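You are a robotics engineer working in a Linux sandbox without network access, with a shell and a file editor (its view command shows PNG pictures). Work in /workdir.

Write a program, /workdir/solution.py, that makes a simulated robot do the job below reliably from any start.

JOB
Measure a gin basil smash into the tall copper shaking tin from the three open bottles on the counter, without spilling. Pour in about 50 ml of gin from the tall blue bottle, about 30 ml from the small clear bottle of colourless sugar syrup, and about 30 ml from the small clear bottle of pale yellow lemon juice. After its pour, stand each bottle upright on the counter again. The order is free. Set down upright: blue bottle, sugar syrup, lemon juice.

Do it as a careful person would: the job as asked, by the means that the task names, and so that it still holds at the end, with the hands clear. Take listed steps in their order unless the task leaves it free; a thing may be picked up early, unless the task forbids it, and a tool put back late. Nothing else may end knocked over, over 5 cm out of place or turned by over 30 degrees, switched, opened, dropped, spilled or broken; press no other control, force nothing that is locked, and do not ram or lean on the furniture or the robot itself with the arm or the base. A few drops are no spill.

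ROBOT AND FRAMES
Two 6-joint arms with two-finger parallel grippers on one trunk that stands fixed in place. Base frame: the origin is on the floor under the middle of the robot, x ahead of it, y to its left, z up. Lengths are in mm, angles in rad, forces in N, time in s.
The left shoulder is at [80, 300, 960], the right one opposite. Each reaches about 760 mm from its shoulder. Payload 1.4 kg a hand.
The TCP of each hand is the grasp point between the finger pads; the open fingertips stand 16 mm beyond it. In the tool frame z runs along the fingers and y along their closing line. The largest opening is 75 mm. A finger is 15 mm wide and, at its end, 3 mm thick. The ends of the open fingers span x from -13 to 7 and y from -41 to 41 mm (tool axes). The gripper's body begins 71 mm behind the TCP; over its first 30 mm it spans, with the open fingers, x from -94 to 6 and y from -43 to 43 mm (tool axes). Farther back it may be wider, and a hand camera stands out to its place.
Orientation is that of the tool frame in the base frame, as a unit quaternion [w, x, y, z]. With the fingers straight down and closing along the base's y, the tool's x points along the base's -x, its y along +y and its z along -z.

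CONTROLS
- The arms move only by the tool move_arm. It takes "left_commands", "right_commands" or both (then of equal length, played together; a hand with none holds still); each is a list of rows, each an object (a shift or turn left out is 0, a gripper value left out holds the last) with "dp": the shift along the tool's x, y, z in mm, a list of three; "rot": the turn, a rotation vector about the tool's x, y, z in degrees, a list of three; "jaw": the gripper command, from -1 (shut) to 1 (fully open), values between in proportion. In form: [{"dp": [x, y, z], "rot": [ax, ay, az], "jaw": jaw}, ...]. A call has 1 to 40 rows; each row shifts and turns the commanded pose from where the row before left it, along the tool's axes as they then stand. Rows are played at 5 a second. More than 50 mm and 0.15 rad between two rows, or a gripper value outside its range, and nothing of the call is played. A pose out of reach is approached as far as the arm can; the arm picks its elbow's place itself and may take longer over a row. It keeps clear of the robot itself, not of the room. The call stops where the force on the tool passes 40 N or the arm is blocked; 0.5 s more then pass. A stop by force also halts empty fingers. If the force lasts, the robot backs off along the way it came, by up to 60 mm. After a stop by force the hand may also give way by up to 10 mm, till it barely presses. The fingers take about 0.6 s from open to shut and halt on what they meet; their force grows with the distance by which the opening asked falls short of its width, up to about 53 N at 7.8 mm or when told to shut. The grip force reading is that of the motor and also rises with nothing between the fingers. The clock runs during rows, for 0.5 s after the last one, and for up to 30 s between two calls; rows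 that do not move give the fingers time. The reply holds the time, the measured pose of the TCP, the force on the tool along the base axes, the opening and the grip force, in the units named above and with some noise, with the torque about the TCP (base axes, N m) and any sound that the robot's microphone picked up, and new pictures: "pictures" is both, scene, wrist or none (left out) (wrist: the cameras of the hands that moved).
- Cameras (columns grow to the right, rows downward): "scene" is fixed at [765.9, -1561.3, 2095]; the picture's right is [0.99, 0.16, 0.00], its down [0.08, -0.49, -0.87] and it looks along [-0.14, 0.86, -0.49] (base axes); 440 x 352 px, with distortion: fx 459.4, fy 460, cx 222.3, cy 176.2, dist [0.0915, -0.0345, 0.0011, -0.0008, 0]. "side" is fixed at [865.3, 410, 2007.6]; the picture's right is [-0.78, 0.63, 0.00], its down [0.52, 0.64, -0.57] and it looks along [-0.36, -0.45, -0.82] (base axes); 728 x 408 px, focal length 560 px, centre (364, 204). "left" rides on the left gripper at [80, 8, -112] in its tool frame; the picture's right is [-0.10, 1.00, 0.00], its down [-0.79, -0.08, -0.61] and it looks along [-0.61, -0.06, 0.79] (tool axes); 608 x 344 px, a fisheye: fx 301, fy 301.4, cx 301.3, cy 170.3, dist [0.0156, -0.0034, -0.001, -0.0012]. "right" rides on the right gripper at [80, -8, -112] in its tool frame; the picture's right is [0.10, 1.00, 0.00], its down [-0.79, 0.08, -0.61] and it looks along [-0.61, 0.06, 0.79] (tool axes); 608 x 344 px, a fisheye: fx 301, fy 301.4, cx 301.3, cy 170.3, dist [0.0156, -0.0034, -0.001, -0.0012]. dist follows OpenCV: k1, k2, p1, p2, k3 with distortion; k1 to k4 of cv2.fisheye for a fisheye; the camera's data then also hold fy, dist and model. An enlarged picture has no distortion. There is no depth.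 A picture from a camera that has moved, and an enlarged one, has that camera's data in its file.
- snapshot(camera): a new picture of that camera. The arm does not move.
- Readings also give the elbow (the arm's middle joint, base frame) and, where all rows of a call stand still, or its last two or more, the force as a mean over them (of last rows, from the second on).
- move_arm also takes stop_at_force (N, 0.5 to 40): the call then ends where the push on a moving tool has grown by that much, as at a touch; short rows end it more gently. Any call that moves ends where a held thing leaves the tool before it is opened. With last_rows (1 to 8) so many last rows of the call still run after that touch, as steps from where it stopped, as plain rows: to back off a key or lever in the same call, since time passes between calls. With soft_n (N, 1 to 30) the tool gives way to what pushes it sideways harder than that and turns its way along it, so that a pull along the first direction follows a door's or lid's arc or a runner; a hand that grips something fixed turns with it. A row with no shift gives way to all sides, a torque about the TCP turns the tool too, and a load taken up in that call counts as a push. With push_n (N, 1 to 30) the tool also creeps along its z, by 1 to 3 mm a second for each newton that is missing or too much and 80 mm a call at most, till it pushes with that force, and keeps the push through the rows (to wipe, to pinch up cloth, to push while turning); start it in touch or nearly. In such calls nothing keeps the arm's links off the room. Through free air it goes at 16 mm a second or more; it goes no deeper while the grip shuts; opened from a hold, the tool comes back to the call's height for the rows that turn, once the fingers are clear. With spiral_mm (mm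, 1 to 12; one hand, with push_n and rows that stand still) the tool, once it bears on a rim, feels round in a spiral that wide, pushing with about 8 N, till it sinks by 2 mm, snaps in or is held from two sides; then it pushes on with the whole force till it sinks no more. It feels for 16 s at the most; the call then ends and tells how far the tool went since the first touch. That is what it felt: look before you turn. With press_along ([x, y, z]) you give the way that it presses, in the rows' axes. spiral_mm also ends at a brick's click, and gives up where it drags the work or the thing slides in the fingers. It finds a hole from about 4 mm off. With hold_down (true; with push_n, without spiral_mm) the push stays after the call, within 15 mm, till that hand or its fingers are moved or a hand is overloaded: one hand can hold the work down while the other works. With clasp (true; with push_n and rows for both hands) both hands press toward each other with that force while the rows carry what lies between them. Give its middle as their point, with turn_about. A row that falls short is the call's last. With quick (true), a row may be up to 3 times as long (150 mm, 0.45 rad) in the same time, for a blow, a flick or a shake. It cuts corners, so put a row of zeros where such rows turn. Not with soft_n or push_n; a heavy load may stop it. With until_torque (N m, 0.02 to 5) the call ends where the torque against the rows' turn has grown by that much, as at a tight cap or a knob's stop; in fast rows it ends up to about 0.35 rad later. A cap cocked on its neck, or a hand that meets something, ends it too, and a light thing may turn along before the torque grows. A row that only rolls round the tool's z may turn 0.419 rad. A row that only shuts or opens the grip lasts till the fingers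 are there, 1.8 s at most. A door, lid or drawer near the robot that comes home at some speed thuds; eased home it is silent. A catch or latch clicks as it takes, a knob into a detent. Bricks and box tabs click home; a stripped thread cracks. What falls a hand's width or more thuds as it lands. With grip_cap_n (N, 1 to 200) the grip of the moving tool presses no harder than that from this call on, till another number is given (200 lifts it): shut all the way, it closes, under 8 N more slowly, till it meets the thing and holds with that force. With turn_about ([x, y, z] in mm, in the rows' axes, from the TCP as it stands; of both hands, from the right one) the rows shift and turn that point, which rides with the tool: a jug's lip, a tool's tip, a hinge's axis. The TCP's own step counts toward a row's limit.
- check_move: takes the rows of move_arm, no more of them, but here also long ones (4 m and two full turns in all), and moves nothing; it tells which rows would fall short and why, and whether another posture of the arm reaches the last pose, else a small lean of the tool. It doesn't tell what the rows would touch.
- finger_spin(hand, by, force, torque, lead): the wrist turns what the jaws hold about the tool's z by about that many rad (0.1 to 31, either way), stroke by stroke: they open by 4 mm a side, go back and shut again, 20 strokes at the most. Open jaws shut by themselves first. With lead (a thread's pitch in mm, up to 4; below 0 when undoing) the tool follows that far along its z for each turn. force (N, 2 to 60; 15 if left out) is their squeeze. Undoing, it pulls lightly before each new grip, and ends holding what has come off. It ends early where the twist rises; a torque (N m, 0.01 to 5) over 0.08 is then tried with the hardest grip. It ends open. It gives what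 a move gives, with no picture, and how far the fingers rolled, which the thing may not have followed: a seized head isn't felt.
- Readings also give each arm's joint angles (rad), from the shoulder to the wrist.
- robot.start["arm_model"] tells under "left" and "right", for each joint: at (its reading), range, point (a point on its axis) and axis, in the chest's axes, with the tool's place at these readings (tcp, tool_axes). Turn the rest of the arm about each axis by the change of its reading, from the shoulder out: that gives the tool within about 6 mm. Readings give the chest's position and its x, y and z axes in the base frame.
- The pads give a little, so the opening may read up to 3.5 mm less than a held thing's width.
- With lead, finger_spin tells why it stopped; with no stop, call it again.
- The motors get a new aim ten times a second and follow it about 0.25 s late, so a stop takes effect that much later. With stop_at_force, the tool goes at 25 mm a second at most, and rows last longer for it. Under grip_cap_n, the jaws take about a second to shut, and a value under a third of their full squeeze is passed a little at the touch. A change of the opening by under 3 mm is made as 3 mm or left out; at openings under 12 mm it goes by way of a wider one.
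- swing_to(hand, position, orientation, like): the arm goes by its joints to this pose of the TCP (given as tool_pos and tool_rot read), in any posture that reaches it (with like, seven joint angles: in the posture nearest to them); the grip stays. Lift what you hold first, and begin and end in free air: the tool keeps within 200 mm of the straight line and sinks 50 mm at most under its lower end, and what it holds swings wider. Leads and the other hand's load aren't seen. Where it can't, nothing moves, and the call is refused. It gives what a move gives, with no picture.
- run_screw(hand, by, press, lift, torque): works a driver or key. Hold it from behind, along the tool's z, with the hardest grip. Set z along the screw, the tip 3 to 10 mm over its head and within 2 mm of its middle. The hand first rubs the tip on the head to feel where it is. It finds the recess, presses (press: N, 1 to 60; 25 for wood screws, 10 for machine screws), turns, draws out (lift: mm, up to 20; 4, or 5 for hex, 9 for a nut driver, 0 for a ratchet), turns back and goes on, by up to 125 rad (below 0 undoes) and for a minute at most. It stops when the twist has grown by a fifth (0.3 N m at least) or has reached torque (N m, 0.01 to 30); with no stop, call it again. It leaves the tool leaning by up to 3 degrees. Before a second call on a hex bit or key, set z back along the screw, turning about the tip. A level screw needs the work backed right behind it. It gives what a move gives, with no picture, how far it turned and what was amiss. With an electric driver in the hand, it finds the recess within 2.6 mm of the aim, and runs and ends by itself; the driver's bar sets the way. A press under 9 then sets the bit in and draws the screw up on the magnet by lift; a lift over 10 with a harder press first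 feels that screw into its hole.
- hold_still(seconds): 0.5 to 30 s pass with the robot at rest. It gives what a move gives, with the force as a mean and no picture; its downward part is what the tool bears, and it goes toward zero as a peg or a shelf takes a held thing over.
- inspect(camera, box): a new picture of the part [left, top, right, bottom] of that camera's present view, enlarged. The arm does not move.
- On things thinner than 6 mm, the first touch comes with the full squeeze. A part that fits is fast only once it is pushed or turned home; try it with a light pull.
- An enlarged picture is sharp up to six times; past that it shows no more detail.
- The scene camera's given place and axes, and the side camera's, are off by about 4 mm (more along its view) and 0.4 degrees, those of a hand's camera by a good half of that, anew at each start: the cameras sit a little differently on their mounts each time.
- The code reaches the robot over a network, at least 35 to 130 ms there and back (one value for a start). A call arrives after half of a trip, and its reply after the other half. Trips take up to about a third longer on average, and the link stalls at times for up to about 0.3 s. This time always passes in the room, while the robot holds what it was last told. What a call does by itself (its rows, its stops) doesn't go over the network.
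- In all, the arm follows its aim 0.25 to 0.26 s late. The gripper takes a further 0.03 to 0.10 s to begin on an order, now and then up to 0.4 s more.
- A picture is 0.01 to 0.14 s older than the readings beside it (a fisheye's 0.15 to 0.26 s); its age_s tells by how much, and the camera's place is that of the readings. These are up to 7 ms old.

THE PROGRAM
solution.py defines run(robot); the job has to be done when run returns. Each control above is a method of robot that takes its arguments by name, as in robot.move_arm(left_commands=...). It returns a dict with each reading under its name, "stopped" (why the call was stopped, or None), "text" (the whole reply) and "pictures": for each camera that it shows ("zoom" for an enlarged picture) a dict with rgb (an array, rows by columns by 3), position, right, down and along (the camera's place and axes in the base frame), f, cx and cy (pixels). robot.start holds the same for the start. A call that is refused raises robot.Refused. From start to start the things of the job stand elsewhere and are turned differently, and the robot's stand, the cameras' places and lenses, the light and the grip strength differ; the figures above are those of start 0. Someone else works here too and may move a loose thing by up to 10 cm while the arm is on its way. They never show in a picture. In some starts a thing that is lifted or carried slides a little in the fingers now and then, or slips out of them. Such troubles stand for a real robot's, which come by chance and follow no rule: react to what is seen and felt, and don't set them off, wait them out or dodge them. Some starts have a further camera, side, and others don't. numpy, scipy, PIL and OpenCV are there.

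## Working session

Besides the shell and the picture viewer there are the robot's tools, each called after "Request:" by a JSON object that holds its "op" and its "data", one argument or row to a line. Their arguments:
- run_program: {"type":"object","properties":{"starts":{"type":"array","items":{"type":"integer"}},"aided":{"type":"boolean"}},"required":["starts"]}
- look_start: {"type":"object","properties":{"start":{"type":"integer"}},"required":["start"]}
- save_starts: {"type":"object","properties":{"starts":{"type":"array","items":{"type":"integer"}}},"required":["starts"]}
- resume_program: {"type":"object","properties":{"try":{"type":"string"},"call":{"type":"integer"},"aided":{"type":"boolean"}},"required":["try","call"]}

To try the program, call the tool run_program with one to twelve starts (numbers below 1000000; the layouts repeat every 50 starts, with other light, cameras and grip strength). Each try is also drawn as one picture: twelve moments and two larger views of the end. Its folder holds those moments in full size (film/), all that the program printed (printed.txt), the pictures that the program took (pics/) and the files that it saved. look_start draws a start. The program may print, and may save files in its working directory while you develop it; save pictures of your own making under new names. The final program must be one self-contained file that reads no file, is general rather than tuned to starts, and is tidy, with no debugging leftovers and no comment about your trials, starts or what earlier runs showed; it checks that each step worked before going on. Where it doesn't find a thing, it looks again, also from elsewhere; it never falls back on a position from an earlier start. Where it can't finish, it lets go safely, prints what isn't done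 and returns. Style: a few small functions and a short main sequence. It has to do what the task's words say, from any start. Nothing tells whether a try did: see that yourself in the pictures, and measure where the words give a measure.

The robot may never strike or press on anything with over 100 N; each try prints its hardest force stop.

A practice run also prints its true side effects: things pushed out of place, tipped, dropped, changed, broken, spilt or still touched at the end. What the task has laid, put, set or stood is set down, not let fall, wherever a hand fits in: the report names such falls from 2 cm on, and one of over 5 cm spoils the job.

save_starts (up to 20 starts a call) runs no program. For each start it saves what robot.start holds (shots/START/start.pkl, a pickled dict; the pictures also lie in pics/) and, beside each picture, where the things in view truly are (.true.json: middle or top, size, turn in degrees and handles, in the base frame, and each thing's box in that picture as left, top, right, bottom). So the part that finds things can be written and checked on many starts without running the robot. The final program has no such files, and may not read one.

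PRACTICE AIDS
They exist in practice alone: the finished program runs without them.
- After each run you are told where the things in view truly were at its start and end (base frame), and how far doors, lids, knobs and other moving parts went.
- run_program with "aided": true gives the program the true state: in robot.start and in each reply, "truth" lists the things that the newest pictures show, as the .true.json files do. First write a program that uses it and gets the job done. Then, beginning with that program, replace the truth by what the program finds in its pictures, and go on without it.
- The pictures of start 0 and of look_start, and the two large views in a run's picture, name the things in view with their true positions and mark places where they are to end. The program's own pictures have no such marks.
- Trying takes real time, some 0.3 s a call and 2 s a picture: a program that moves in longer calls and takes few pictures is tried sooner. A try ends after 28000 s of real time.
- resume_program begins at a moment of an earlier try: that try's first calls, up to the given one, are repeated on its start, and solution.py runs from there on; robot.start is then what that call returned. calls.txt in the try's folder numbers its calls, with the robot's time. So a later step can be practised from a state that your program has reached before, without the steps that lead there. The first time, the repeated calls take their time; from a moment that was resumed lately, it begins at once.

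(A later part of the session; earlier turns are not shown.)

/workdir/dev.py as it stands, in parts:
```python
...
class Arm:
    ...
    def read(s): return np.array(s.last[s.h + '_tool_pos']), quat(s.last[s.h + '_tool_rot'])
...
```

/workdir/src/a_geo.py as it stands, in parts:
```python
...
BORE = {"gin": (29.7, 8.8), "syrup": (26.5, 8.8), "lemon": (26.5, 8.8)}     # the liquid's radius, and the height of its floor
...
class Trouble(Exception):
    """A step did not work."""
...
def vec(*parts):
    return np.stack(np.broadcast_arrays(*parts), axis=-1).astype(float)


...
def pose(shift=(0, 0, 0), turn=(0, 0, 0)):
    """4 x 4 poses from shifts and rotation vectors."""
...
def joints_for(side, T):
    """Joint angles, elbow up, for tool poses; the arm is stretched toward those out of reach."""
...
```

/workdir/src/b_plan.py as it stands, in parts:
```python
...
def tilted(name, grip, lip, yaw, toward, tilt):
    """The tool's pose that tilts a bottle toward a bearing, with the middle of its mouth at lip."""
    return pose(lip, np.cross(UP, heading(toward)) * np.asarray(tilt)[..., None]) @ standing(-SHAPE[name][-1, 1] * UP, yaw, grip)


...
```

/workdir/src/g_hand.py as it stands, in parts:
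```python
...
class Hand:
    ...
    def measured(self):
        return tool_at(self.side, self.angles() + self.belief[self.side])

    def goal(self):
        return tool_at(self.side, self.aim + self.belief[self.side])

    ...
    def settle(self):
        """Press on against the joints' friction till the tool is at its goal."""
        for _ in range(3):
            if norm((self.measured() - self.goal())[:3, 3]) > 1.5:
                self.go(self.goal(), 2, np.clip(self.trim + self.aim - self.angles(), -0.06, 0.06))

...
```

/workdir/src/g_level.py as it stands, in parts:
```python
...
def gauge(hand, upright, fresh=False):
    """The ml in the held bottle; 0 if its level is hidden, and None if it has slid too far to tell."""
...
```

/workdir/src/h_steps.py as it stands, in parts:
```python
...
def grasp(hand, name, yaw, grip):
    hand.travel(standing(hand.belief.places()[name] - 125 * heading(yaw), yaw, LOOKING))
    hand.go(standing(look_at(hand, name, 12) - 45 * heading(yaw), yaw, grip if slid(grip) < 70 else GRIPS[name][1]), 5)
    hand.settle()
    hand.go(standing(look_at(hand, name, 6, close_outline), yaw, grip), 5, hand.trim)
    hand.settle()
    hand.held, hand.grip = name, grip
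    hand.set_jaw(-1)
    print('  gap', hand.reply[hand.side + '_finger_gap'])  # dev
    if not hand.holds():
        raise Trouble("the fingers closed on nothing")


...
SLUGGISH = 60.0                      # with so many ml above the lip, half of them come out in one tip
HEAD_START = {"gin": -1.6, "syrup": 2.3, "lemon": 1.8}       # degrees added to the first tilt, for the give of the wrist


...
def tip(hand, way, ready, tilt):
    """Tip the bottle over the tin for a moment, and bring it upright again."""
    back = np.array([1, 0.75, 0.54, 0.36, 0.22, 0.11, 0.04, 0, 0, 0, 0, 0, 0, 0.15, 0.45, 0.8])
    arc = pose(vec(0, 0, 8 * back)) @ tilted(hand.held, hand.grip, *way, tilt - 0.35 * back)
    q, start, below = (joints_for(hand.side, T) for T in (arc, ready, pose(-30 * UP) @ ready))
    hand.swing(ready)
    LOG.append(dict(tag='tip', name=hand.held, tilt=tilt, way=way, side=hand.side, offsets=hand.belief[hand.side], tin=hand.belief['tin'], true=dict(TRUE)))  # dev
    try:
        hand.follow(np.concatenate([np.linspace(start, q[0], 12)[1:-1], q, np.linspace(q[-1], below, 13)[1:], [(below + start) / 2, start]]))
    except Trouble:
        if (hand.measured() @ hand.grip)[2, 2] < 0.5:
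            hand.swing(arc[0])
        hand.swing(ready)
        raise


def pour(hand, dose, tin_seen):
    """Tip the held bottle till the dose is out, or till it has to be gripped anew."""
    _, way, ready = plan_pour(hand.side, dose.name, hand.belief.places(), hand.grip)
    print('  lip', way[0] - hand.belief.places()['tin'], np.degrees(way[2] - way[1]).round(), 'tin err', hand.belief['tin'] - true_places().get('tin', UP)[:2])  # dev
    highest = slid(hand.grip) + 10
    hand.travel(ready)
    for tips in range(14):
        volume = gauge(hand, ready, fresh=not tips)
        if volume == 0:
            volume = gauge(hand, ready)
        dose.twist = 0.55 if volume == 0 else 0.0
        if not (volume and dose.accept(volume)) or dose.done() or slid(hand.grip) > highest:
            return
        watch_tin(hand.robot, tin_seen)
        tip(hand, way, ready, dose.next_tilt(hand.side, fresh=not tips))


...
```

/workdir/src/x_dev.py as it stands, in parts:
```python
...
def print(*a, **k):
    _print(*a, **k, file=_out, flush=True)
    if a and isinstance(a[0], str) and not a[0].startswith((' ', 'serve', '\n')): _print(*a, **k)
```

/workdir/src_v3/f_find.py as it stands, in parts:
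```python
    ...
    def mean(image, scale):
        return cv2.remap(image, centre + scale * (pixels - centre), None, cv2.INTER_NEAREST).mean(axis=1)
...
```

```bash
cd /workdir/src; cat g_hand.py g_level.py
```

```text
# ---------------------------------------------------------------- moving a hand

class Hand:
    """One arm. It is told true joint angles; its commands allow for the readings' errors, for sag and for friction."""

    def __init__(self, robot, side, belief):
        self.robot, self.side, self.belief, self.reply = robot, side, belief, robot.start
        self.lens = carried(robot.start["pictures"][side], inv(self.reading()))
        self.held, self.grip, self.load = None, None, 0.0       # the bottle, its frame in the tool frame, and the mass borne
        self.resume()

    def reading(self):
        w, x, y, z = self.reply[self.side + "_tool_rot"]
        return pose(self.reply[self.side + "_tool_pos"], Rotation.from_quat([x, y, z, w]).as_rotvec())

    def angles(self):
        return joints_for(self.side, self.reading())

    def measured(self):
        return tool_at(self.side, self.angles() + self.belief[self.side])

    def goal(self):
        return tool_at(self.side, self.aim + self.belief[self.side])

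    def gap(self):
        return self.reply[self.side + "_finger_gap"]

    def holds(self):
        """Whether the fingers are round a bottle's body."""
        return self.held is not None and abs(self.gap() + 4 - 2 * SHAPE[self.held][2, 0]) < 7

    def resume(self, aim=None, trim=0.0):
        """Go on from where the arm has come to rest; that pose becomes its aim, unless one is given."""
        self.aim, self.trim, self.command = self.angles(), np.zeros(6), self.reading()
        self.load *= self.holds()
        with contextlib.suppress(self.robot.Refused):
            self.swing_to(self.aim if aim is None else aim, trim)

    def check(self):
        """Make sure that the last move worked. An arm that rests at its goal is not blocked, however far off its command lies."""
        note(self.reply)  # dev
        why = self.reply["stopped"] or ("out of reach" in self.reply["text"] and "the arm fell short")
        if why and "blocked" in why and norm((self.measured() - self.goal())[:3, 3]) < 30 + 25 * self.load:
            self.resume(self.aim, self.trim)
        elif why:
            self.resume()
            raise Trouble(why)

    def swing_to(self, aim, trim=0.0):
        command = tool_at(self.side, aim - self.load * sag(self.side, aim) + trim)
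        self.reply = self.robot.swing_to(hand=self.side, position=command[:3, 3].tolist(), like=self.reply[self.side + "_joint angles"],
                                         orientation=np.roll(Rotation.from_matrix(command[:3, :3]).as_quat(), 1).tolist())
        self.aim, self.trim, self.command = aim, trim + np.zeros(6), command

    def swing(self, T):
        """Go to a pose nearby, by the joints."""
        q = joints_for(self.side, T)
        try:
            self.swing_to(q - self.belief[self.side])
        except self.robot.Refused:
            note(dict(text='', stopped='swing refused'))  # dev
            self.follow(paced(self.side, [self.aim + self.belief[self.side], q]))
        self.check()

    def play(self, commands, jaw=None):
        poses = np.concatenate([[self.command], commands])
        poses = np.concatenate([poses[:1], *(between(A, B, int(1.02 * s) + 1) for A, B, s in zip(poses, commands, strides(poses)))])
        rows = [{"dp": step[:3, 3].tolist(), "rot": np.degrees(turn_of(step)).tolist()} for step in inv(poses[:-1]) @ poses[1:]]
        if jaw is not None:
            rows[0]["jaw"] = jaw
        if len(rows) > 40 and self.held: print('   LONG', len(rows), len(commands))  # dev
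        self.command = commands[-1]
        for first in range(0, len(rows), 40):
            self.reply = self.robot.move_arm(**{self.side + "_commands": rows[first:first + 40]})
            if self.reply["stopped"]:
                break
        self.check()

    def follow(self, q, loads=None, trim=0.0):
        """One row for each set of joint angles and its load, while the trim changes evenly to its new value."""
        loads = np.full(len(q), self.load) if loads is None else loads
        aims = q - self.belief[self.side]
        trims = np.linspace(self.trim, trim + np.zeros(6), len(q) + 1)[1:]
        self.aim, self.load, self.trim = aims[-1], loads[-1], trims[-1]
        self.play(tool_at(self.side, np.clip(aims - loads[:, None] * sag(self.side, aims) + trims, LOW - 0.05, HIGH + 0.05)))

    def go(self, T, rows, trim=0.0):
        """Move in a straight line."""
        self.follow(joints_for(self.side, between(self.goal(), T, rows)), trim=trim)

    def settle(self):
        """Press on against the joints' friction till the tool is at its goal."""
        for _ in range(3):
            if norm((self.measured() - self.goal())[:3, 3]) > 1.5:
                self.go(self.goal(), 2, np.clip(self.trim + self.aim - self.angles(), -0.06, 0.06))

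    def set_jaw(self, jaw):
        self.play(np.array([self.command] * 4), jaw)

    def travel(self, end, lower=False):
        """Move round the things to a pose; with lower, come down to it from above and let the counter take the load."""
        above = pose(45 * lower * UP) @ end
        descent = joints_for(self.side, between(above, end, 12))[:12 * lower]
        stops = plan_route(self.side, self.aim + self.belief[self.side], joints_for(self.side, above), balls_round(self.held, self.grip),
                           without(self.belief.places(), self.held), GRIPS[self.held or "syrup"][0])
        route = paced(self.side, stops, 39 - len(descent) if self.load else 80)
        self.follow(np.concatenate([route, descent]), self.load * np.r_[np.ones(len(route)), np.linspace(1, 0, len(descent) + 1)[1:]])

    def look(self, points=None, wait=0.5):
        """A picture from this hand's camera, in the tool frame; it is enlarged to any points given in that frame."""
        self.reply = self.robot.hold_still(seconds=wait)
        if points is None:
            reply = self.robot.snapshot(camera=self.side)
        else:
            reply = self.robot.inspect(camera=self.side, box=box_in(self.lens, points))
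        note(reply)  # dev
        picture = reply["pictures"][self.side if points is None else "zoom"]
        return dict(carried(picture, inv(self.reading())), side=self.side, angles=self.angles())


# ---------------------------------------------------------------- reading a held bottle

LEVELS = np.arange(6, 115, 0.2)


def wall(picture, radius, heights, up=UP):
    """The log colours on rings round a bottle's near side, square to up; the picture is given in the bottle's frame."""
    ring = circle(radius, 0, bearing(picture["position"]) + np.linspace(-1.2, 1.2, 72))
    points = ring + (heights[:, None, None] - (ring @ up / up[2])[:, None]) * UP
    return cv2.remap(np.log(picture["rgb"].astype(np.float32) + 25), project(picture, points).astype(np.float32), None, cv2.INTER_LINEAR,
                     borderMode=cv2.BORDER_REPLICATE)


def level_scores(picture, name, up=UP):
    """How clearly a picture shows an edge of the liquid at each level."""
    step = np.gradient(cv2.GaussianBlur(wall(picture, BORE[name][0], LEVELS, up), (0, 0), 0.7, sigmaY=2), axis=0)
    if name == "lemon":
        step = step @ np.float32([[0.2, 1.5], [0.2, 1.5], [0.2, -3]])
    along = norm(cv2.blur(step, (15, 1)), axis=2)
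    return ((along / np.sqrt(cv2.blur((step ** 2).sum(axis=2), (15, 21)) + 2e-5)) ** 3).mean(axis=1)


def slid(grip):
    """The height on a bottle at which the fingers hold it."""
    return inv(grip)[2, 3]


def foot_shows(picture, name):
    """Whether the floor of the liquid is where it should be; the gin's may be faint if the blue begins at the foot."""
    blue = wall(picture, SHAPE[name][0, 0], np.array([-2, -1.2, 1.2, 2])) @ [-1, 0, 1]
    floor = level_scores(picture, name)[np.abs(LEVELS - BORE[name][1]) < 1.3].max()
    print('    foot %.2f %.1f' % (np.median(blue[2:] - blue[:2]), floor), end='')  # dev
    return floor > (1.5 if name == "gin" and np.median(blue[2:] - blue[:2]) < 0.12 else 0.55)


def fit_held(pictures, name, grip, fresh):
    """The held bottle's frame in the tool frame, and whether its foot shows; if that has slid out of view, its sides tell how far."""
    def posed(x):
        return nudge(grip @ pose(slid(grip) * UP), x, [3, 2.5, 4] if fresh else [0.8, 0.5, 4], [1 if fresh else 0.3, 2.5, 0]) @ grip @ pose(-2 * UP)
    def sides(name, eye):
        return flanks(SHAPE[name], eye, np.arange(1, SHAPE[name][-1, 1], 2))
    maps, slides = np.mean([edge_maps(picture, 8) for picture in pictures], axis=0), np.arange(0, 90, 2)
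    x, _, weight = fit(maps, pictures[0]["f"] / 125, lambda x: trace(pictures[0], name, posed(x), close_outline), 6)
    lower = posed(inv(np.eye(6) + weight) @ weight @ x) @ pose(vec(0, 0, -slides))
    scores = edge_values(widen(maps, 2), trace(pictures[0], name, lower, sides)).sum(axis=1) - 0.05 * slides
    print('    gain %.1f at %d' % (scores.max() - scores[0], slides[scores.argmax()]), end='')  # dev
    if scores.max() > scores[0] + 7:
        return lower[scores.argmax()], False
    seen = any([foot_shows(carried(picture, inv(lower[0])), name) for picture in pictures])
    return lower[0 if seen else 5], seen


def look_at_held(hand, wait):
    return hand.look(box_round(GRIPS[hand.held][0], 34, -20, 130), wait)


def gauge(hand, upright, fresh=False):
    """The ml in the held bottle; 0 if its level is hidden, and None if it has slid too far to tell."""
    name, pictures, ups = hand.held, [], []
    truths = []  # dev
    for T in gauging(upright):
        hand.swing(T)
        pictures.append(look_at_held(hand, 2))
        ups.append(hand.measured()[2, :3])
        truths.append(dict(TRUE.get(name, {}), tool=hand.measured()))  # dev
    before = hand.grip  # dev
    hand.grip, seen = fit_held(pictures, name, hand.grip, fresh)
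    scores = np.array([sum(level_scores(carried(picture, inv(hand.grip)), name, up @ hand.grip[:3, :3] + [0, lean, 0]) for picture, up in zip(pictures, ups))
                       for lean in np.linspace(-0.06, 0.06, 7)]).max(axis=0) * (LEVELS > 16)
    level = LEVELS[scores.argmax()]
    LOG.append(dict(tag='level', name=name, side=hand.side, pictures=pictures, ups=ups, grip=hand.grip, before=before, fresh=fresh, level=level, t=hand.reply['t'], truths=truths))  # dev
    print('\n  level %.1f score %.2f/%.2f seen %d' % (level, scores.max() / 2, scores[np.abs(LEVELS - level) > 3].max() / 2, seen), inv(hand.grip)[:3, 3], np.degrees(turn_of(inv(GRIPS[name][0]) @ hand.grip)), [round(float(SHAPE[name][-1, 1] / 2 - (inv(t['tool'] @ hand.grip) @ (t['centre'] + [1]))[2]), 1) for t in truths if 'centre' in t])  # dev
    plain = scores.max() > 1.7 * scores[np.abs(LEVELS - level) > 3].max()
    return plain * np.pi * BORE[name][0] ** 2 * (level - BORE[name][1]) / 1000 if seen else None
```

```bash
cd /workdir/src; cat d_cam.py e_fit.py f_belief.py f_find.py; cat ../mk.sh; cat ../tips.py; cat ../lib.py
```

```text
# ---------------------------------------------------------------- seeing

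def view_of(picture):
    """A picture's camera pose: x to the picture's right, y down, z along the view."""
    T = pose(picture["position"])
    T[:3, :3] = np.column_stack([picture["right"], picture["down"], picture["along"]])
    return T


def project(picture, points):
    """Pixels of points in the frame that the picture's camera is given in."""
    p = (points - picture["position"]) @ view_of(picture)[:3, :3]
    off = np.maximum(np.hypot(p[..., 0], p[..., 1]), 1e-6)
    r = np.arctan2(off, p[..., 2]) if picture.get("model") == "fisheye" else off / np.maximum(p[..., 2], 1)
    k1, k2 = picture.get("dist", [0, 0])[:2]
    r = r * np.polyval([k2, k1, 1], np.minimum(r, 1.2) ** 2)
    return p[..., :2] * (picture["f"] * r / off)[..., None] + [picture["cx"], picture["cy"]]


def carried(picture, T):
    """The picture with its camera moved by T."""
    T = T @ view_of(picture)
    return dict(picture, right=T[:3, 0], down=T[:3, 1], along=T[:3, 2], position=T[:3, 3])


def box_in(picture, points):
    """The part of a picture that holds the points."""
    pixels, size = project(picture, points), picture["rgb"].shape[1::-1]
    low, high = np.clip(pixels.min(axis=0), 0, size).astype(int), np.clip(pixels.max(axis=0), 0, size).astype(int)
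    if min(high - low) < 10:
        raise Trouble("the place is out of the camera's view")
    return low.tolist() + high.tolist()


def box_round(T, radius, low, high):
    return carry(T, vec(*combinations([-radius, radius], [-radius, radius], [low, (low + high) / 2, high])))


def circle(radius, height, angles):
    return vec(radius * np.cos(angles), radius * np.sin(angles), height)


def arc(ring, eye, middle, count, width=1.0):
    """Points and directions along a ring (radius, height), round an angle from the side that faces each eye (n x 3)."""
    angles = bearing(eye)[:, None] + middle + np.linspace(-width, width, count)
    return np.array([circle(*ring, angles), heading(angles + np.pi / 2)])


def flanks(shape, eye, heights):
    """Points and directions on the two sides of a round shape's outline, as each eye (n x 3) sees it."""
    h = np.tile(heights, 2)
    r, slope = np.interp(h, *shape.T[::-1]), (np.interp(h + 2, *shape.T[::-1]) - np.interp(h - 2, *shape.T[::-1])) / 4
    grazing = np.arccos(np.clip((r + slope * (eye[:, 2:] - h)) / norm(eye[:, :2], axis=1)[:, None], -1, 1))
    angles = bearing(eye)[:, None] + np.repeat([1, -1], len(heights)) * grazing
    return np.array([circle(r, h, angles), circle(slope, 1, angles)])


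def outline(name, eye):
    """The edges of a whole thing."""
    shape = SHAPE[name]
    return np.concatenate([flanks(shape, eye, np.linspace(8, shape[-1, 1] - 4, 20)), arc(shape[0], eye, 0, 8),
                           arc(shape[-1], eye, np.pi * (eye[:, 2:] > shape[-1, 1]), 6, 0.7), arc(BORE.get(name, shape[-1]), eye, 0, 8)], axis=2)


def close_outline(name, eye):
    """The edges of a thing's lower part, from close by: its base and sides, and the floor and sides of any liquid in sight."""
    shape, floor = SHAPE[name], BORE.get(name, SHAPE[name][1])
    return np.concatenate([arc(shape[0], eye, 0, 32, 1.2), flanks(shape, eye, np.r_[2, 2.5, 3, np.linspace(8, 120, 24)]), arc(floor, eye, 0, 32, 1.2),
                           flanks(shape - [shape[1, 0] - floor[0], 0], eye, np.linspace(10, 48, 16))], axis=2)


def edge_maps(picture, length):
    """How clearly each pixel lies on a straight edge of that length, for each of 16 directions."""
    image = np.log(picture["rgb"].astype(np.float32) + 25) @ np.float32([[0.33, 0.5, 0.25], [0.33, -0.5, 0.25], [0.33, 0, -0.5]])
    image = cv2.GaussianBlur(image, (0, 0), 0.5 + length / 14)
    gx, gy = cv2.Sobel(image, -1, 1, 0), cv2.Sobel(image, -1, 0, 1)
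    power = cv2.transform(gx ** 2 + gy ** 2, np.ones((1, 3)))
    scale = np.sqrt(cv2.GaussianBlur(power, (0, 0), 1.5) + 2 * np.median(power) + 1e-4)[..., None]
    gx, gy = gx / scale, gy / scale
    u, v = np.meshgrid(*[np.arange(-int(2 * length), int(2 * length) + 1)] * 2)
    maps = []
    for a in np.arange(16) * np.pi / 16:
        c, s = float(np.cos(a)), float(np.sin(a))
        kernel = np.exp(-((u * c + v * s) / length) ** 2 / 2 - (v * c - u * s) ** 2)
        maps.append(np.sqrt(cv2.transform(cv2.filter2D(gy * c - gx * s, -1, kernel / kernel.sum()) ** 2, np.ones((1, 3)))))
    return np.array(maps)


def widen(maps, reach):
    """The maps with each edge spread over reach pixels, less what any direction would score there."""
    disc = cv2.getStructuringElement(cv2.MORPH_ELLIPSE, (2 * int(reach) + 1,) * 2)
    maps = np.array([cv2.dilate(m, disc) for m in maps])
    maps -= np.sort(maps[::2], axis=0)[3:5].mean(axis=0)
    maps[:, [0, -1]] = maps[:, :, [0, -1]] = 0
    return maps


def trace(picture, name, T, edges=outline):
    """The column, row and direction in a picture of points on the edges of a thing at the poses T."""
    points, directions = edges(name, carry(inv(T), np.array([picture["position"]]))[:, 0])
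    pixels = project(picture, carry(T, points))
    return np.dstack([pixels, bearing(project(picture, carry(T, points + directions)) - pixels)])


def edge_values(maps, marks):
    u, v, turn = np.moveaxis(np.rint(marks * np.float32([1, 1, len(maps) / np.pi])).astype(np.int32), -1, 0)
    return maps[turn % len(maps), np.clip(v, 0, maps.shape[1] - 1), np.clip(u, 0, maps.shape[2] - 1)]


def fit(maps, zoom, draw, size):
    """Search for the errors x, in standard deviations, at which the edges that draw(x) gives fit the maps best.
    Gives x, how well they fit, and the weight (inverse covariance) of what the picture says about x."""
    def linear(x, basis):
        marks = draw(x + 0.01 * np.r_[np.zeros((1, size)), basis])
        slopes = marks[1:] - marks[0]
        slopes[..., 2] = np.sin(slopes[..., 2])
        return np.float32(marks[0]), np.float32(100 * slopes), 100 * dot(slopes, heading(marks[0, :, 2] + np.pi / 2)) / zoom
    across = linear(np.zeros(size), np.eye(size))[2]
    powers, basis = np.linalg.eigh(across @ across.T / across.shape[1])
    basis, rng = basis.T[powers > 0.002], np.random.default_rng(0)
    tries = np.r_[np.zeros((1, len(basis))), rng.normal(0, 1.2, (20000, len(basis)))]
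    for reach in (2.5, 1.6, 1.0, 0.7, 0.45, 0.3, 0.15, 0.07, 0.03):
        marks, slopes, across = linear(tries[0] @ basis, basis)
        values = edge_values(widen(maps, reach * zoom), marks + np.tensordot(np.float32(tries - tries[0]), slopes, 1))
        unlikely = 0.003 * dot(tries, tries) + 0.05 * np.maximum(norm(tries, axis=1) - np.sqrt(len(basis)) - 1.5, 0) ** 2
        order = np.argsort(unlikely - values.mean(axis=1))[:int(20 + 100 * reach)]
        spread = inv(across @ across.T / across.shape[1] / (0.4 * reach + 0.03) ** 2 + 3 * np.eye(len(basis)))
        tries = np.r_[tries[order], tries[rng.choice(order, 3000)] + rng.multivariate_normal(np.zeros(len(basis)), spread, 3000)]
    shown = basis.T @ across * np.clip(values[order[0]] / 0.4, 0, 1) / (0.2 + 0.2 / zoom)
    return tries[0] @ basis, values[order[0]].mean(), shown @ shown.T / shown.shape[1]


def nudge(T, x, shift, turn):
    """The motions that shift along and turn about the axes of T, by x times these mm and degrees."""
    return T @ pose(x[..., :3] * shift, np.radians(x[..., 3:6] * turn)) @ inv(T)


def zoom_at(picture, place):
    """Pixels to the mm at a place."""
    return picture["f"] / norm(place + 80 * UP - picture["position"])


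# ---------------------------------------------------------------- knowing where things are

def reading_errors():
    """The covariance of an arm's joint errors: some degrees each, but they all but cancel at fingertips that point down."""
    T, points, axes = arm_at("left", np.radians([0, 5, 87, 88, 90, 0]))
    levers = np.cross(axes, T[:3, 3] - points)
    return inv(np.diag(np.radians([2.5, 4.0, 4.0, 4.0, 2.2, 2.5]) ** -2) + levers @ levers.T / 4.0 ** 2)


class Belief:
    """A Kalman filter over the errors of the arms' joint readings and the places of the things."""

    PARTS = {"left": np.arange(6), "right": np.arange(6, 12), **{name: np.arange(2) + 12 + 2 * k for k, name in enumerate(SHAPE)}}

    def __init__(self):
        self.mean = np.zeros(20)
        self.spread = block_diag(reading_errors(), reading_errors(), np.zeros((8, 8)))
        self.home = None                 # where the tin belongs, if it has to be moved

    def __getitem__(self, part):
        return self.mean[self.PARTS[part]]

    def places(self):
        return {name: np.r_[self[name], COUNTER] for name in SHAPE}

    def set_places(self, places, doubt, shared=0.0):
        """Start afresh with these things; each place is off by about doubt, and all together by shared."""
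        part = np.concatenate([self.PARTS[name] for name in places])
        self.mean[part] = np.concatenate([place[:2] for place in places.values()])
        self.spread[part] = self.spread[:, part] = 0
        self.spread[np.ix_(part, part)] = doubt ** 2 * np.eye(len(part)) + shared ** 2 * np.tile(np.eye(2), (len(places),) * 2)

    def placed(self, picture):
        """A hand's picture, given in its tool frame, in the base frame."""
        return carried(picture, tool_at(picture["side"], picture["angles"] + self[picture["side"]]))

    def sight(self, picture, names, least, edges=outline):
        """Learn from a hand's picture of standing things; tells whether they were seen."""
        powers, axes = np.linalg.eigh(self.spread)
        root = axes * np.sqrt(np.maximum(powers, 0))
        def draw(x):
            states = self.mean + x[:, 6:] @ root.T
            tool = tool_at(picture["side"], picture["angles"] + states[:, self.PARTS[picture["side"]]]) @ nudge(view_of(picture), x, 2.5, 0.3)
            return np.hstack([trace(picture, name, inv(tool) @ pose(vec(*states[:, self.PARTS[name]].T, COUNTER)), edges) for name in names])
        zoom = zoom_at(self.placed(picture), self.places()[names[0]])
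        x, score, weight = fit(edge_maps(picture, np.clip(3.5 * zoom, 3, 9)), zoom, draw, 26)
        self.last = score, norm(x)  # dev
        print('   sight', picture['side'], names, '%.2f |x| %.1f' % self.last)  # dev
        if score > least:
            left = inv(np.eye(26) + weight)
            self.mean, self.spread = self.mean + root @ (left @ weight @ x)[6:], root @ left[6:, 6:] @ root.T
        return score > least


# ---------------------------------------------------------------- finding the things

GRID = vec(*combinations(np.arange(330, 860, 4), np.arange(-420, 420, 4)), COUNTER)       # where the things may stand
ZONE = vec(*combinations([360, 830], [-400, 400], [COUNTER, COUNTER + 240]))
TINTED = {"gin": (0, 281), "tin": (30, 175), "lemon": (0, 55)}      # the heights between which a thing has its colour


def tints(picture):
    """How much each pixel has the colour of the gin bottle, of copper and of lemon juice."""
    colour = cv2.GaussianBlur(np.log(picture["rgb"].astype(np.float32) + 10), (0, 0), 1)
    red, yellow = [c - np.median(c) for c in np.moveaxis(-np.diff(colour, axis=2), 2, 0)]
    tint = {"gin": -red, "tin": red - np.abs(yellow - 0.6 * red) / 2, "lemon": np.minimum(yellow - 1.5 * np.abs(red), 1.2 - yellow)}
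    return {name: np.clip(t / 0.3 - 0.2, 0, 1) for name, t in tint.items()}


def tint_score(picture, name, pixels):
    """How well the thing's colour fills these outlines, and no more; where gin or tin hide it, half counts."""
    tint, heights = tints(picture), outline(name, np.array([[1000, 0, 1000]]))[0, 0, :, 2]
    pixels = pixels[:, (heights >= TINTED[name][0]) & (heights <= TINTED[name][1])].astype(np.float32)
    centre = pixels.mean(axis=1, keepdims=True)
    def mean(image, scale):
        return cv2.remap(image, centre + scale * (pixels - centre), None, cv2.INTER_NEAREST).mean(axis=1)
    filled = np.maximum(tint[name], np.maximum(tint["gin"], tint["tin"]) / 2)
    return (mean(filled, 0.45) + mean(filled, 0.85)) / 2 - mean(tint[name], 1.3)


def covered(picture, places):
    """The pixels that the things at places fill."""
    mask = np.zeros(picture["rgb"].shape[:2], np.uint8)
    for name, place in places.items():
        rings = [circle(r + 5, h, np.linspace(0, 6, 22)) + place for r, h in SHAPE[name]]
        for pair in zip(rings, rings[1:]):
            cv2.fillConvexPoly(mask, cv2.convexHull(project(picture, np.concatenate(pair)).astype(np.int32)), 1)
    return mask > 0


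def evidence(picture, name, known, grid=GRID):
    """For each place of the grid, how well a picture shows the thing there, apart from the known things."""
    marks = trace(picture, name, pose(grid))
    score = edge_values(np.where(covered(picture, known), 0.15, widen(edge_maps(picture, 3), 1)), marks).mean(axis=1)
    return score + (tint_score(picture, name, marks[..., :2]) * (0.5 if name == "lemon" else 0.8) if name in TINTED else 0)


def overview(robot, camera):
    return robot.inspect(camera=camera, box=box_in(robot.start["pictures"][camera], ZONE))["pictures"]["zoom"]


def best_place(name, scores, least):
    """The place of the grid that scores highest, if it stands out."""
    best = scores.argmax()
    print('  find', name, round(float(scores[best]), 2), round(float(scores[norm(GRID - GRID[best], axis=1) > 40].max()), 2))  # dev
    if scores[best] < least or scores[norm(GRID - GRID[best], axis=1) > 40].max() > 0.96 * scores[best]:
        raise Trouble(f"the {name} was not found")
    return GRID[best]


def aligned(picture, known, shift, turn):
    """The picture with its camera moved so that it shows the known things at their places."""
    def motion(x):
        return nudge(view_of(picture), x, shift, turn)
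    def draw(x):
        return np.hstack([trace(picture, name, inv(motion(x)) @ pose(place)) for name, place in known.items()])
    x, score, _ = fit(edge_maps(picture, 3), zoom_at(picture, known["tin"]), draw, 6)
    print('   aligned %.2f' % score, x)  # dev
    return dict(carried(picture, motion(x)), score=score)


def locate(fixed, carried_views):
    """Find gin and tin by their colour in the scene camera, align the other views by them, and find the clear bottles in all."""
    known = {name: best_place(name, evidence(fixed[0], name, {}), 0.7) for name in ("gin", "tin")}
    views = [aligned(view, known, 7, 0.6) for view in fixed] + [aligned(view, known, 12, 2.5) for view in carried_views]
    for name in ("lemon", "syrup"):
        scores = [np.float32(evidence(view, name, known)).reshape(len(set(GRID[:, 1])), -1) for view in views if view["score"] > 0.2]
        total = np.mean([cv2.dilate(s, cv2.getStructuringElement(cv2.MORPH_ELLIPSE, (5, 5))) + 0.1 * s for s in scores], axis=0).ravel()
        known[name] = best_place(name, total * np.all([norm(GRID - place, axis=1) > 60 for place in known.values()], axis=0), 0.2)
    return known


def survey(robot, hands, belief, shift):
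    """Look at the counter with all cameras, to learn the things' places and the arms' errors; gives the tin's place in the scene camera."""
    pictures = []
    for hand in hands.values():
        hand.set_jaw(-1)
        for T in lookouts(hand.side, shift):
            hand.follow(paced(hand.side, [hand.aim + belief[hand.side], joints_for(hand.side, T)]))
            pictures.append(hand.look())
        hand.set_jaw(1)
    fixed = [overview(robot, camera) for camera in ("scene", "side") if camera in robot.start["pictures"]]
    keep('survey', fixed, pictures=pictures)  # dev
    places = locate(fixed, map(belief.placed, pictures))
    belief.set_places(places, 4, 12)
    if {picture["side"] for picture in pictures if belief.sight(picture, list(places), 0.18)} != set(hands):
        raise Trouble("a hand's camera did not see the things")
    print('  errors', {k: (v - true_places().get(k, v))[:2] for k, v in belief.places().items()}, np.degrees(belief.mean[:12]))  # dev
    return places["tin"]


def watch_tin(robot, place):
    """Make sure that the tin is still where the scene camera saw it."""
    grid = GRID[norm(GRID - place, axis=1) < 125]
    scores = evidence(overview(robot, "scene"), "tin", {}, grid)
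    print('   tin %.2f %.2f' % (scores.max(), scores[norm(grid - place, axis=1) < 7].max()))  # dev
    if scores.max() > max(scores[norm(grid - place, axis=1) < 7].max() + 0.2, 0.85):
        raise Trouble("the tin has been moved")
cd /workdir/src; cat $(for n in "$@"; do echo $n.py; done) > ../solution.py
import re,sys,glob
for name in ('gin','syrup','lemon'):
  print(name)
  for f in sorted(glob.glob('/workdir/runs/'+sys.argv[1]+'/dev.txt'),key=lambda f:(f.split('/')[-2][:3],int(f.split('start')[1].split('/')[0]))):
    o='';cur=None
    for l in open(f).readlines()[:400]:
        w=l.split()
        if l.startswith('serve'):
            cur=w[1]
            if cur==name: o+=' |'+w[2][0]+w[4]
        if cur!=name: continue
        if l.startswith('  level'):
            g=re.findall(r'\[(.*?)\]',l); a,b=map(float,w[3].split('/'))
            o+=' %s@%.0f'%(w[1],float(g[0].split()[2]))+('?' if a<1.7*b else '')
        if l.startswith('  TIP'): o+='(%.1f>%.0f)'%(float(w[5]),float(w[9]))
    print(' ',f.split('/')[-2][9:],o[:230])
import pickle,glob,sys,cv2,numpy as np
from mont import mont
def src(*names):
    return ''.join(open('/workdir/src/'+n+'.py').read() for n in names)
def logs(pattern):
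    for f in sorted(glob.glob('/workdir/runs/'+pattern+'/log.pkl'),key=lambda f:(f.split('/')[-2][:3],int(f.split('start')[1].split('/')[0]))):
        yield f.split('/')[-2],pickle.load(open(f,'rb'))
def save(ims,nc,name='a',scale=1):
    M=mont(ims,nc)
    if scale!=1: M=cv2.resize(M,None,fx=scale,fy=scale,interpolation=cv2.INTER_AREA)
    cv2.imwrite(f'/workdir/v/{name}.png',M[...,::-1])
def draw(G,pic,name,T,col=(255,0,0),im=None,gamma=.6,edges='outline'):
    if im is None: im=(255*(pic['rgb']/255.)**gamma).astype(np.uint8).copy()
    eye=G['carry'](np.linalg.inv(T),np.array([pic['position']]))
    p,d=G[edges](name,eye)
    for u,v in G['project'](pic,G['carry'](T,p[0])):
        if abs(u)<5000 and abs(v)<5000: cv2.circle(im,(int(round(u)),int(round(v))),1,col,-1)
    return im
def truepose(G,e,name):
    c=np.array(e['true'][name]['centre'][:2]+[940.])
    return G['pose'](c,[0,0,G['bearing'](c-e['pic']['position'])])
np.set_printoptions(precision=1,suppress=True,linewidth=200)
def rectify(G,pic,T,top,k=4,w=45,gamma=.5,grid=True):
    """view on the silhouette surface: column = radius (signed) of the cylinder whose tangent this is"""
    eye=G['carry'](np.linalg.inv(T),np.array([pic['position']]))[0]
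    r,h=np.meshgrid(np.arange(-w,w,1/k),np.arange(top+10,-15,-1/k))
    a=G['bearing'](eye)+np.arccos(r/np.hypot(*eye[:2]))*-1
    P=G['carry'](T,G['circle'](r,h,a).reshape(-1,3)); px=G['project'](pic,P).reshape(r.shape+(2,)).astype(np.float32)
    im=cv2.remap(pic['rgb'],px[...,0],px[...,1],cv2.INTER_CUBIC); im=(255*(im/255.)**gamma).astype(np.uint8)
    if grid:
        for y in range(0,int(top)+10,10):
            v=int((top+10-y)*k); im[v,::6]=(255,255,0); cv2.putText(im,str(y),(0,v),0,.35,(255,255,0))
        for x in range(-40,41,10): im[::6,int((x+w)*k)]=(255,255,0)
    return im
```

```bash
cd /workdir; cat t25.py t36.py t37.py t39.py; ls runs | tail -8; ls runs/050*
```

```text
import re,glob,sys,numpy as np
rows=[]
for f in sorted(sum([glob.glob('/workdir/runs/'+p+'/dev.txt') for p in sys.argv[1:]],[])):
    L=open(f).read().split('\n'); cur=None
    for i,l in enumerate(L):
        if l.startswith('serve'): cur=l.split()[1:3]
        if l.startswith('  level') and 'gain' in L[i-1]:
            w=l.split(); g=re.findall(r'\[(.*?)\]',l); t=[float(x) for x in g[-1].split(',') if x]
            ft=np.array(re.findall(r'foot (\S+) (\S+)',L[i-1]),float); gain=L[i-1].split()
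            rows.append((f.split('/')[-2],*cur,float(w[1]),w[3],int(w[5]),float(g[0].split()[2]),np.mean(t) if t else np.nan,float(gain[1]),int(gain[3]),ft.max(0) if len(ft) else [np.nan]*2))
base={}
for r in rows: base.setdefault(r[:3],[]).append(r[7])
for r in rows:
    e=r[7]-np.nanmedian(base[r[:3]])
    if r[6]>63.5 or abs(e)>2.5 or not r[5] or (r[1]=='gin' and r[10][1]<1.5) or r[8]>2: print(*r[:7],'err %.1f'%e,'gain',*r[8:])
print(len(rows))
from lib import *
import re
exec(src('a_geo','b_plan'))
h=src('h_steps'); exec(h[h.index('SLUGGISH ='):h.index('class Dose')])
R={n:[] for n in DOSE}
for pat in sys.argv[1:]:
 for n,L in logs(pat):
    tips=[e for e in L if e['tag']=='tip']
    lines=[l.split() for l in open(f'/workdir/runs/{n}/dev.txt') if l.startswith('  TIP')]
    for name in DOSE:
        T=[e for e in tips if e['name']==name]; W=[w for w in lines if w[1]==name]
        if not W: continue
        offs=[]
        for w in W:
            v,o,g=float(w[3]),float(w[5]),float(w[9])
            if g>2.5: offs.append(o+np.degrees(tilt_for(name,v,0)-tilt_for(name,v,g)))
        e=T[0]; lip,yaw,tw=e['way']; sw=np.degrees(yaw-bearing(np.r_[e['tin'],0]-SHOULDER[e['side']])); way=np.degrees(tw-yaw)
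        q=joints_for(e['side'],tilted(name,GRIPS[name][0],*e['way'],e['tilt']))
        # lever of the load on the joints, projected on the tilt
        _,_,axes=arm_at(e['side'],q); proj=axes@np.cross(UP,heading(tw))
        R[name].append((n,e['side'][0],round(sw*np.sign(way)),round(way),float(W[0][3]),float(W[0][9]),offs[0] if offs else np.nan,np.median(offs),np.std(offs),np.degrees(q[2]),np.degrees(proj@e['offsets']),np.cos(tw-q[0])))
for name,r in R.items():
    print(name,len(r))
    for x in sorted(r,key=lambda x:x[2]): print('  %-12s %s s%4d w%4d v%4.0f first %3.0f off1 %5.1f med %5.1f sd %.1f q3 %3.0f corr %.1f c %.2f'%x)
pickle.dump(R,open('t36.pkl','wb'))
import re,sys,glob,numpy as np
rows=[]
for pat in sys.argv[1:]:
  for f in sorted(glob.glob('/workdir/runs/'+pat+'/dev.txt')):
    seq={}
    for l in open(f):
        w=l.split()
        if l.startswith('serve'): cur=w[1]
        if l.startswith('  level'):
            a,b=map(float,w[3].split('/')); seq.setdefault(cur,[]).append((float(w[1]),a,b,int(w[5])))
    for n,s in seq.items():
        for i,(lv,a,b,seen) in enumerate(s):
            rows.append((n,f.split('/')[-2],i,lv,a,b,seen,[x[0] for x in s]))
for n in ('gin','syrup','lemon'):
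    r=[x for x in rows if x[0]==n and x[6]]
    ok=[x for x in r if x[4]>1.7*x[5]]
    print(n,len(r),'plain',len(ok),'score pct',np.percentile([x[4] for x in ok],[0,1,5,25,50]).round(2))
    for x in sorted(r,key=lambda x:x[4]/x[5])[:22]: print('   ',x[1],x[2],x[3],'%.2f/%.2f=%.2f'%(x[4],x[5],x[4]/x[5]),x[7][max(0,x[2]-2):x[2]+4])
from lib import *
exec(src('a_geo','b_plan','d_cam','e_fit','g_level'))
def feats(picture,name):
    blue = wall(picture, SHAPE[name][0, 0], np.array([-2, -1.2, 1.2, 2])) @ [-1, 0, 1]
    return np.median(blue[2:] - blue[:2]), level_scores(picture, name)[np.abs(LEVELS - BORE[name][1]) < 1.3].max()
rows=[]
for pat in sys.argv[1:]:
  for n,L in logs(pat):
    for k,e in enumerate(e for e in L if e['tag']=='level'):
        name=e['name']; o=[]
        for d in (0,8.8,5):
            G=e['grip']@pose([0,0,d]); o.append([feats(carried(p,inv(G)),name) for p in e['pictures']])
        rows.append((n,k,name,slid(e['grip']),e['level'],np.array(o)))
pickle.dump(rows,open('t39.pkl','wb'))
047_start56
047_start57
048_start0
049_start0
050_start0
050_start19
050_start24
050_start50
runs/050_start0:
calls.txt
dev.txt
film
film.png
log.pkl
pics
printed.txt
solution.py

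runs/050_start19:
calls.txt
dev.txt
film
film.png
log.pkl
pics
printed.txt
solution.py

runs/050_start24:
calls.txt
dev.txt
film
film.png
log.pkl
pics
printed.txt
solution.py

runs/050_start50:
calls.txt
dev.txt
film
film.png
log.pkl
pics
printed.txt
solution.py
```

```bash
cd /workdir; cp -r src src_v4; python - <<'E'
import re
def sub(f,a,b):
    s=open('/workdir/src/'+f).read(); assert s.count(a)==1,(f,a,s.count(a)); open('/workdir/src/'+f,'w').write(s.replace(a,b))
sub('h_steps.py','''HEAD_START = {"gin": -1.6, "syrup": 2.3, "lemon": 1.8}       # degrees added to the first tilt, for the give of the wrist
''','''HEAD_START = {"gin": -0.2, "syrup": 1.8, "lemon": 1.4}       # degrees added to the first tilt, for the give of the wrist
DROOP = 0.044                        # rad by which the loaded hand hangs down, away from its shoulder
''')
sub('h_steps.py','''    arc = pose(vec(0, 0, 8 * back)) @ tilted(hand.held, hand.grip, *way, tilt - 0.35 * back)
''','''    droop = DROOP * np.cos(way[2] - joints_for(hand.side, tilted(hand.held, hand.grip, *way, tilt))[0])
    arc = pose(vec(0, 0, 8 * back)) @ tilted(hand.held, hand.grip, *way, tilt - droop - 0.35 * back)
''')
sub('h_steps.py','''        volume = gauge(hand, ready, fresh=not tips)
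        if volume == 0:
            volume = gauge(hand, ready)
''','''        volume = measure(hand, ready, fresh=not tips)
''')
sub('h_steps.py','''    hand.settle()
    hand.held, hand.grip = name, grip
''','''    hand.settle()
    print('  off goal %.1f' % hand.miss())  # dev
    if hand.miss() > 7:
        raise Trouble(f"the hand did not get round the {name}")
    hand.held, hand.grip = name, grip
''')
sub('g_hand.py','''    def gap(self):
''','''    def miss(self):
        return norm((self.measured() - self.goal())[:3, 3])

    def gap(self):
''')
sub('g_hand.py','''"blocked" in why and norm((self.measured() - self.goal())[:3, 3]) < 30''','''"blocked" in why and self.miss() < 30''')
sub('g_hand.py','''            if norm((self.measured() - self.goal())[:3, 3]) > 1.5:''','''            if self.miss() > 1.5:''')
sub('g_level.py','''    return floor > (1.5 if name == "gin" and np.median(blue[2:] - blue[:2]) < 0.12 else 0.55)
''','''    return floor > {"gin": 0.55 if np.median(blue[2:] - blue[:2]) > 0.25 else 1.5, "syrup": 0.55, "lemon": 2.0}[name]
''')
sub('g_level.py','''def gauge(hand, upright, fresh=False):
    """The ml in the held bottle; 0 if its level is hidden, and None if it has slid too far to tell."""''','''def gauge(hand, upright, fresh):
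    """The ml in the held bottle and whether its level shows plainly; None if it has slid too far to tell."""''')
sub('g_level.py','''    return plain * np.pi * BORE[name][0] ** 2 * (level - BORE[name][1]) / 1000 if seen else None
''','''    return (np.pi * BORE[name][0] ** 2 * (level - BORE[name][1]) / 1000, plain) if seen else None


def measure(hand, upright, fresh):
    """The ml in the held bottle, once two gaugings in a row agree; 0 if its level is hidden, and None if they tell nothing."""
    readings = [gauge(hand, upright, fresh)]
    while readings[-1] and len(readings) < 4:
        readings.append(gauge(hand, upright, False))
        if readings[-1]:
            volumes, plain = zip(*readings[-2:])
            if np.ptp(volumes) < 3 or not any(plain):
                return np.mean(volumes) * any(plain)
''')
E
sh dev.sh; grep -h "off goal\|gap" runs/050*/dev.txt | head; sed -n 1,80p runs/050_start19/dev.txt
```

```text
  gap 60.1
  gap 59.8
  gap 59.8
  gap 59.8
  gap 53.6
  gap 72.7
  gap 57.6
  gap 56.2
  gap 72.0
  gap 60.8
  find gin 1.06 0.59
  find tin 1.23 0.74
   aligned 0.56 [ 1.3  0.6 -0.3  0.5 -0.9 -0.6]
   aligned 0.60 [-0.2  0.8  0.9  0.7  0.1  0.3]
   aligned 0.41 [-1.2 -0.6  0.2  0.2  0.7  0.8]
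   aligned 0.32 [-0.8  0.1 -0.1  0.4  0.1  0. ]
   aligned 0.25 [ 0.2  0.1 -1.1 -0.8  0.4  0.4]
   aligned 0.35 [-0.3  0.7 -0.7 -0.6  0.3 -0.7]
  find lemon 0.69 0.35
  find syrup 0.34 0.18
   sight left ['gin', 'tin', 'lemon', 'syrup'] 0.31 |x| 1.8
   sight left ['gin', 'tin', 'lemon', 'syrup'] 0.31 |x| 1.7
   sight right ['gin', 'tin', 'lemon', 'syrup'] 0.26 |x| 2.0
   sight right ['gin', 'tin', 'lemon', 'syrup'] 0.27 |x| 2.0
  errors {'gin': array([-0.4, -0.6]), 'syrup': array([-4.3,  3.2]), 'lemon': array([-5.2,  2.9]), 'tin': array([-3.8,  0.5])} [-0.6  0.8 -1.3  1.4 -1.5  0.8 -0.5 -1.3  0.7 -0.9 -1.8 -0.5]
serve gin right 18 57 t 26.5 yaw 0.42
   sight right ['gin'] 0.41 |x| 1.5
  look gin right [7.3 3.6] err [6.9 3. ] [-0.3 -1.4  0.8 -1.  -1.7 -0. ]
   sight right ['gin'] 0.53 |x| 0.5
  look gin right [1.4 0.3] err [8.3 3.3] [-0.3 -1.5  0.9 -1.1 -1.8 -0. ]
  gap 60.8
    gain 0.0 at 0    foot 0.29 1.4
  lifted gin True [-4.7  2.5 55.6] 60.8 [ 2.1  0.6 -1.5] [995.0, 1277.0]
  lip [-17.1  -1.  220. ] -90.0 tin err [-3.7  0.4]
    gain 0.0 at 0    foot 0.49 4.4    foot 0.46 4.8
  level 73.2 score 2.70/0.70 seen 1 [-4.7  2.2 55.5] [ 0.2 -0.5  0. ] [4.1, 5.2]
   tin 1.25 1.25
    gain 0.8 at 38    foot 0.51 2.2    foot 0.55 3.1
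  level 66.6 score 3.80/0.90 seen 1 [-5.   2.6 55.1] [0.2 1.  0. ] [4.2, 5.4]
  TIP gin vol 178.5 over -0.52 offset -1.60 got 18.3
   tin 1.24 1.24
    gain 0.0 at 0    foot 0.52 3.8    foot 0.58 4.6
  level 60.2 score 4.88/0.90 seen 1 [-5.3  2.8 60.4] [0.1 1.4 0. ] [3.8, 5.0]
  TIP gin vol 160.2 over -0.56 offset -1.83 got 17.7
   tin 1.24 1.24
    gain 0.0 at 0    foot 0.55 3.9    foot 0.60 5.9
  level 55.4 score 4.63/1.02 seen 1 [-5.6  2.8 60.5] [0.1 1.7 0. ] [3.7, 5.2]
  TIP gin vol 142.4 over -1.05 offset -1.87 got 13.3
 put gin [-21.3  26.7] yaw 0.50
   sight right ['gin'] 0.43 |x| 1.0
  look gin right [3.4 5. ] err [9.4 5. ] [-0.3 -1.6  1.  -1.1 -1.8 -0.1]
serve lemon left 11 56 t 14.2 yaw -0.07
   sight left ['lemon'] 0.52 |x| 0.9
  look lemon left [ 1.8 -2. ] err [-2.7  0.5] [-0.5  0.8 -1.3  1.4 -1.5  0.9]
   sight left ['lemon'] 0.47 |x| 1.0
  look lemon left [-0.3  0.4] err [-2.9  1. ] [-0.5  0.7 -1.3  1.5 -1.5  0.9]
  gap 57.3
    gain 0.0 at 0    foot -0.00 5.6
  lifted lemon True [ 3.3 -0.6 57.9] 57.3 [  0.6  -0.3 -11.8] [985.0, 1183.0]
  lip [-24.1  -1.1 240. ] 90.0 tin err [-3.5  0.3]
    gain 0.0 at 0    foot -0.04 8.2    foot -0.01 7.4
  level 50.2 score 0.85/0.74 seen 1 [ 2.8 -0.8 58.1] [-0.1  0.1 -0. ] [2.3, 1.8]
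    gain 0.0 at 0    foot -0.03 8.1    foot -0.00 7.0
  level 50.6 score 1.06/0.80 seen 1 [ 2.8 -0.8 58.4] [-0.1  0.4 -0. ] [2.0, 1.0]
 put lemon [0. 0.] yaw -0.59
   sight left ['lemon'] 0.59 |x| 1.2
  look lemon left [-3.  -0.4] err [-0.9  6.6] [-0.5  0.8 -1.6  1.7 -1.5  0.8]
serve lemon left 11 56 t 241.7 yaw 0.45
   sight left ['lemon'] 0.59 |x| 2.0
  look lemon left [-3.3 -9.6] err [-4.2 -3. ] [-0.5  1.  -2.1  2.2 -1.6  0.9]
   sight left ['lemon'] 0.46 |x| 1.3
  look lemon left [-1.4  1.9] err [-5.6 -1.1] [-0.6  1.  -2.1  2.3 -1.7  0.9]
  gap 53.8
    gain 0.0 at 0    foot 0.01 2.9
  lifted lemon True [ 3.1 -1.5 56.7] 53.8 [  0.9   0.3 -15. ] [981.0, 1181.0]
  lip [-17.2  16.9 240. ] -90.0 tin err [-4.6  1.1]
    gain 0.0 at 0    foot -0.09 7.0    foot -0.01 6.7
  level 49.8 score 5.20/0.78 seen 1 [ 1.4 -1.5 62.1] [-0.2 -0.1 -0. ] [2.5, 2.6]
   tin 1.23 1.23
    gain 0.0 at 0    foot -0.09 6.9    foot -0.00 7.0
  level 40.4 score 5.04/0.81 seen 1 [ 1.3 -1.3 61.7] [-0.2 -0.3  0. ] [2.4, 2.1]
  TIP lemon vol 90.5 over 4.17 offset 1.80 got 20.7
   tin 1.23 1.23
    gain 0.0 at 0    foot -0.07 7.2    foot -0.01 7.3
  level 38.0 score 4.64/0.80 seen 1 [ 1.2 -1.4 62.1] [-0.2 -0.3  0. ] [2.7, 1.9]
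  TIP lemon vol 69.7 over 2.28 offset 0.65 got 5.3
   tin 1.22 1.22
    gain 0.0 at 0    foot 0.05 7.1    foot 0.00 8.3
  level 36.4 score 5.09/0.74 seen 1 [ 1.3 -1.2 68.6] [-0.2 -1.6  0. ] [3.1, 2.4]
  TIP lemon vol 64.4 over 1.84 offset 0.69 got 3.5
```

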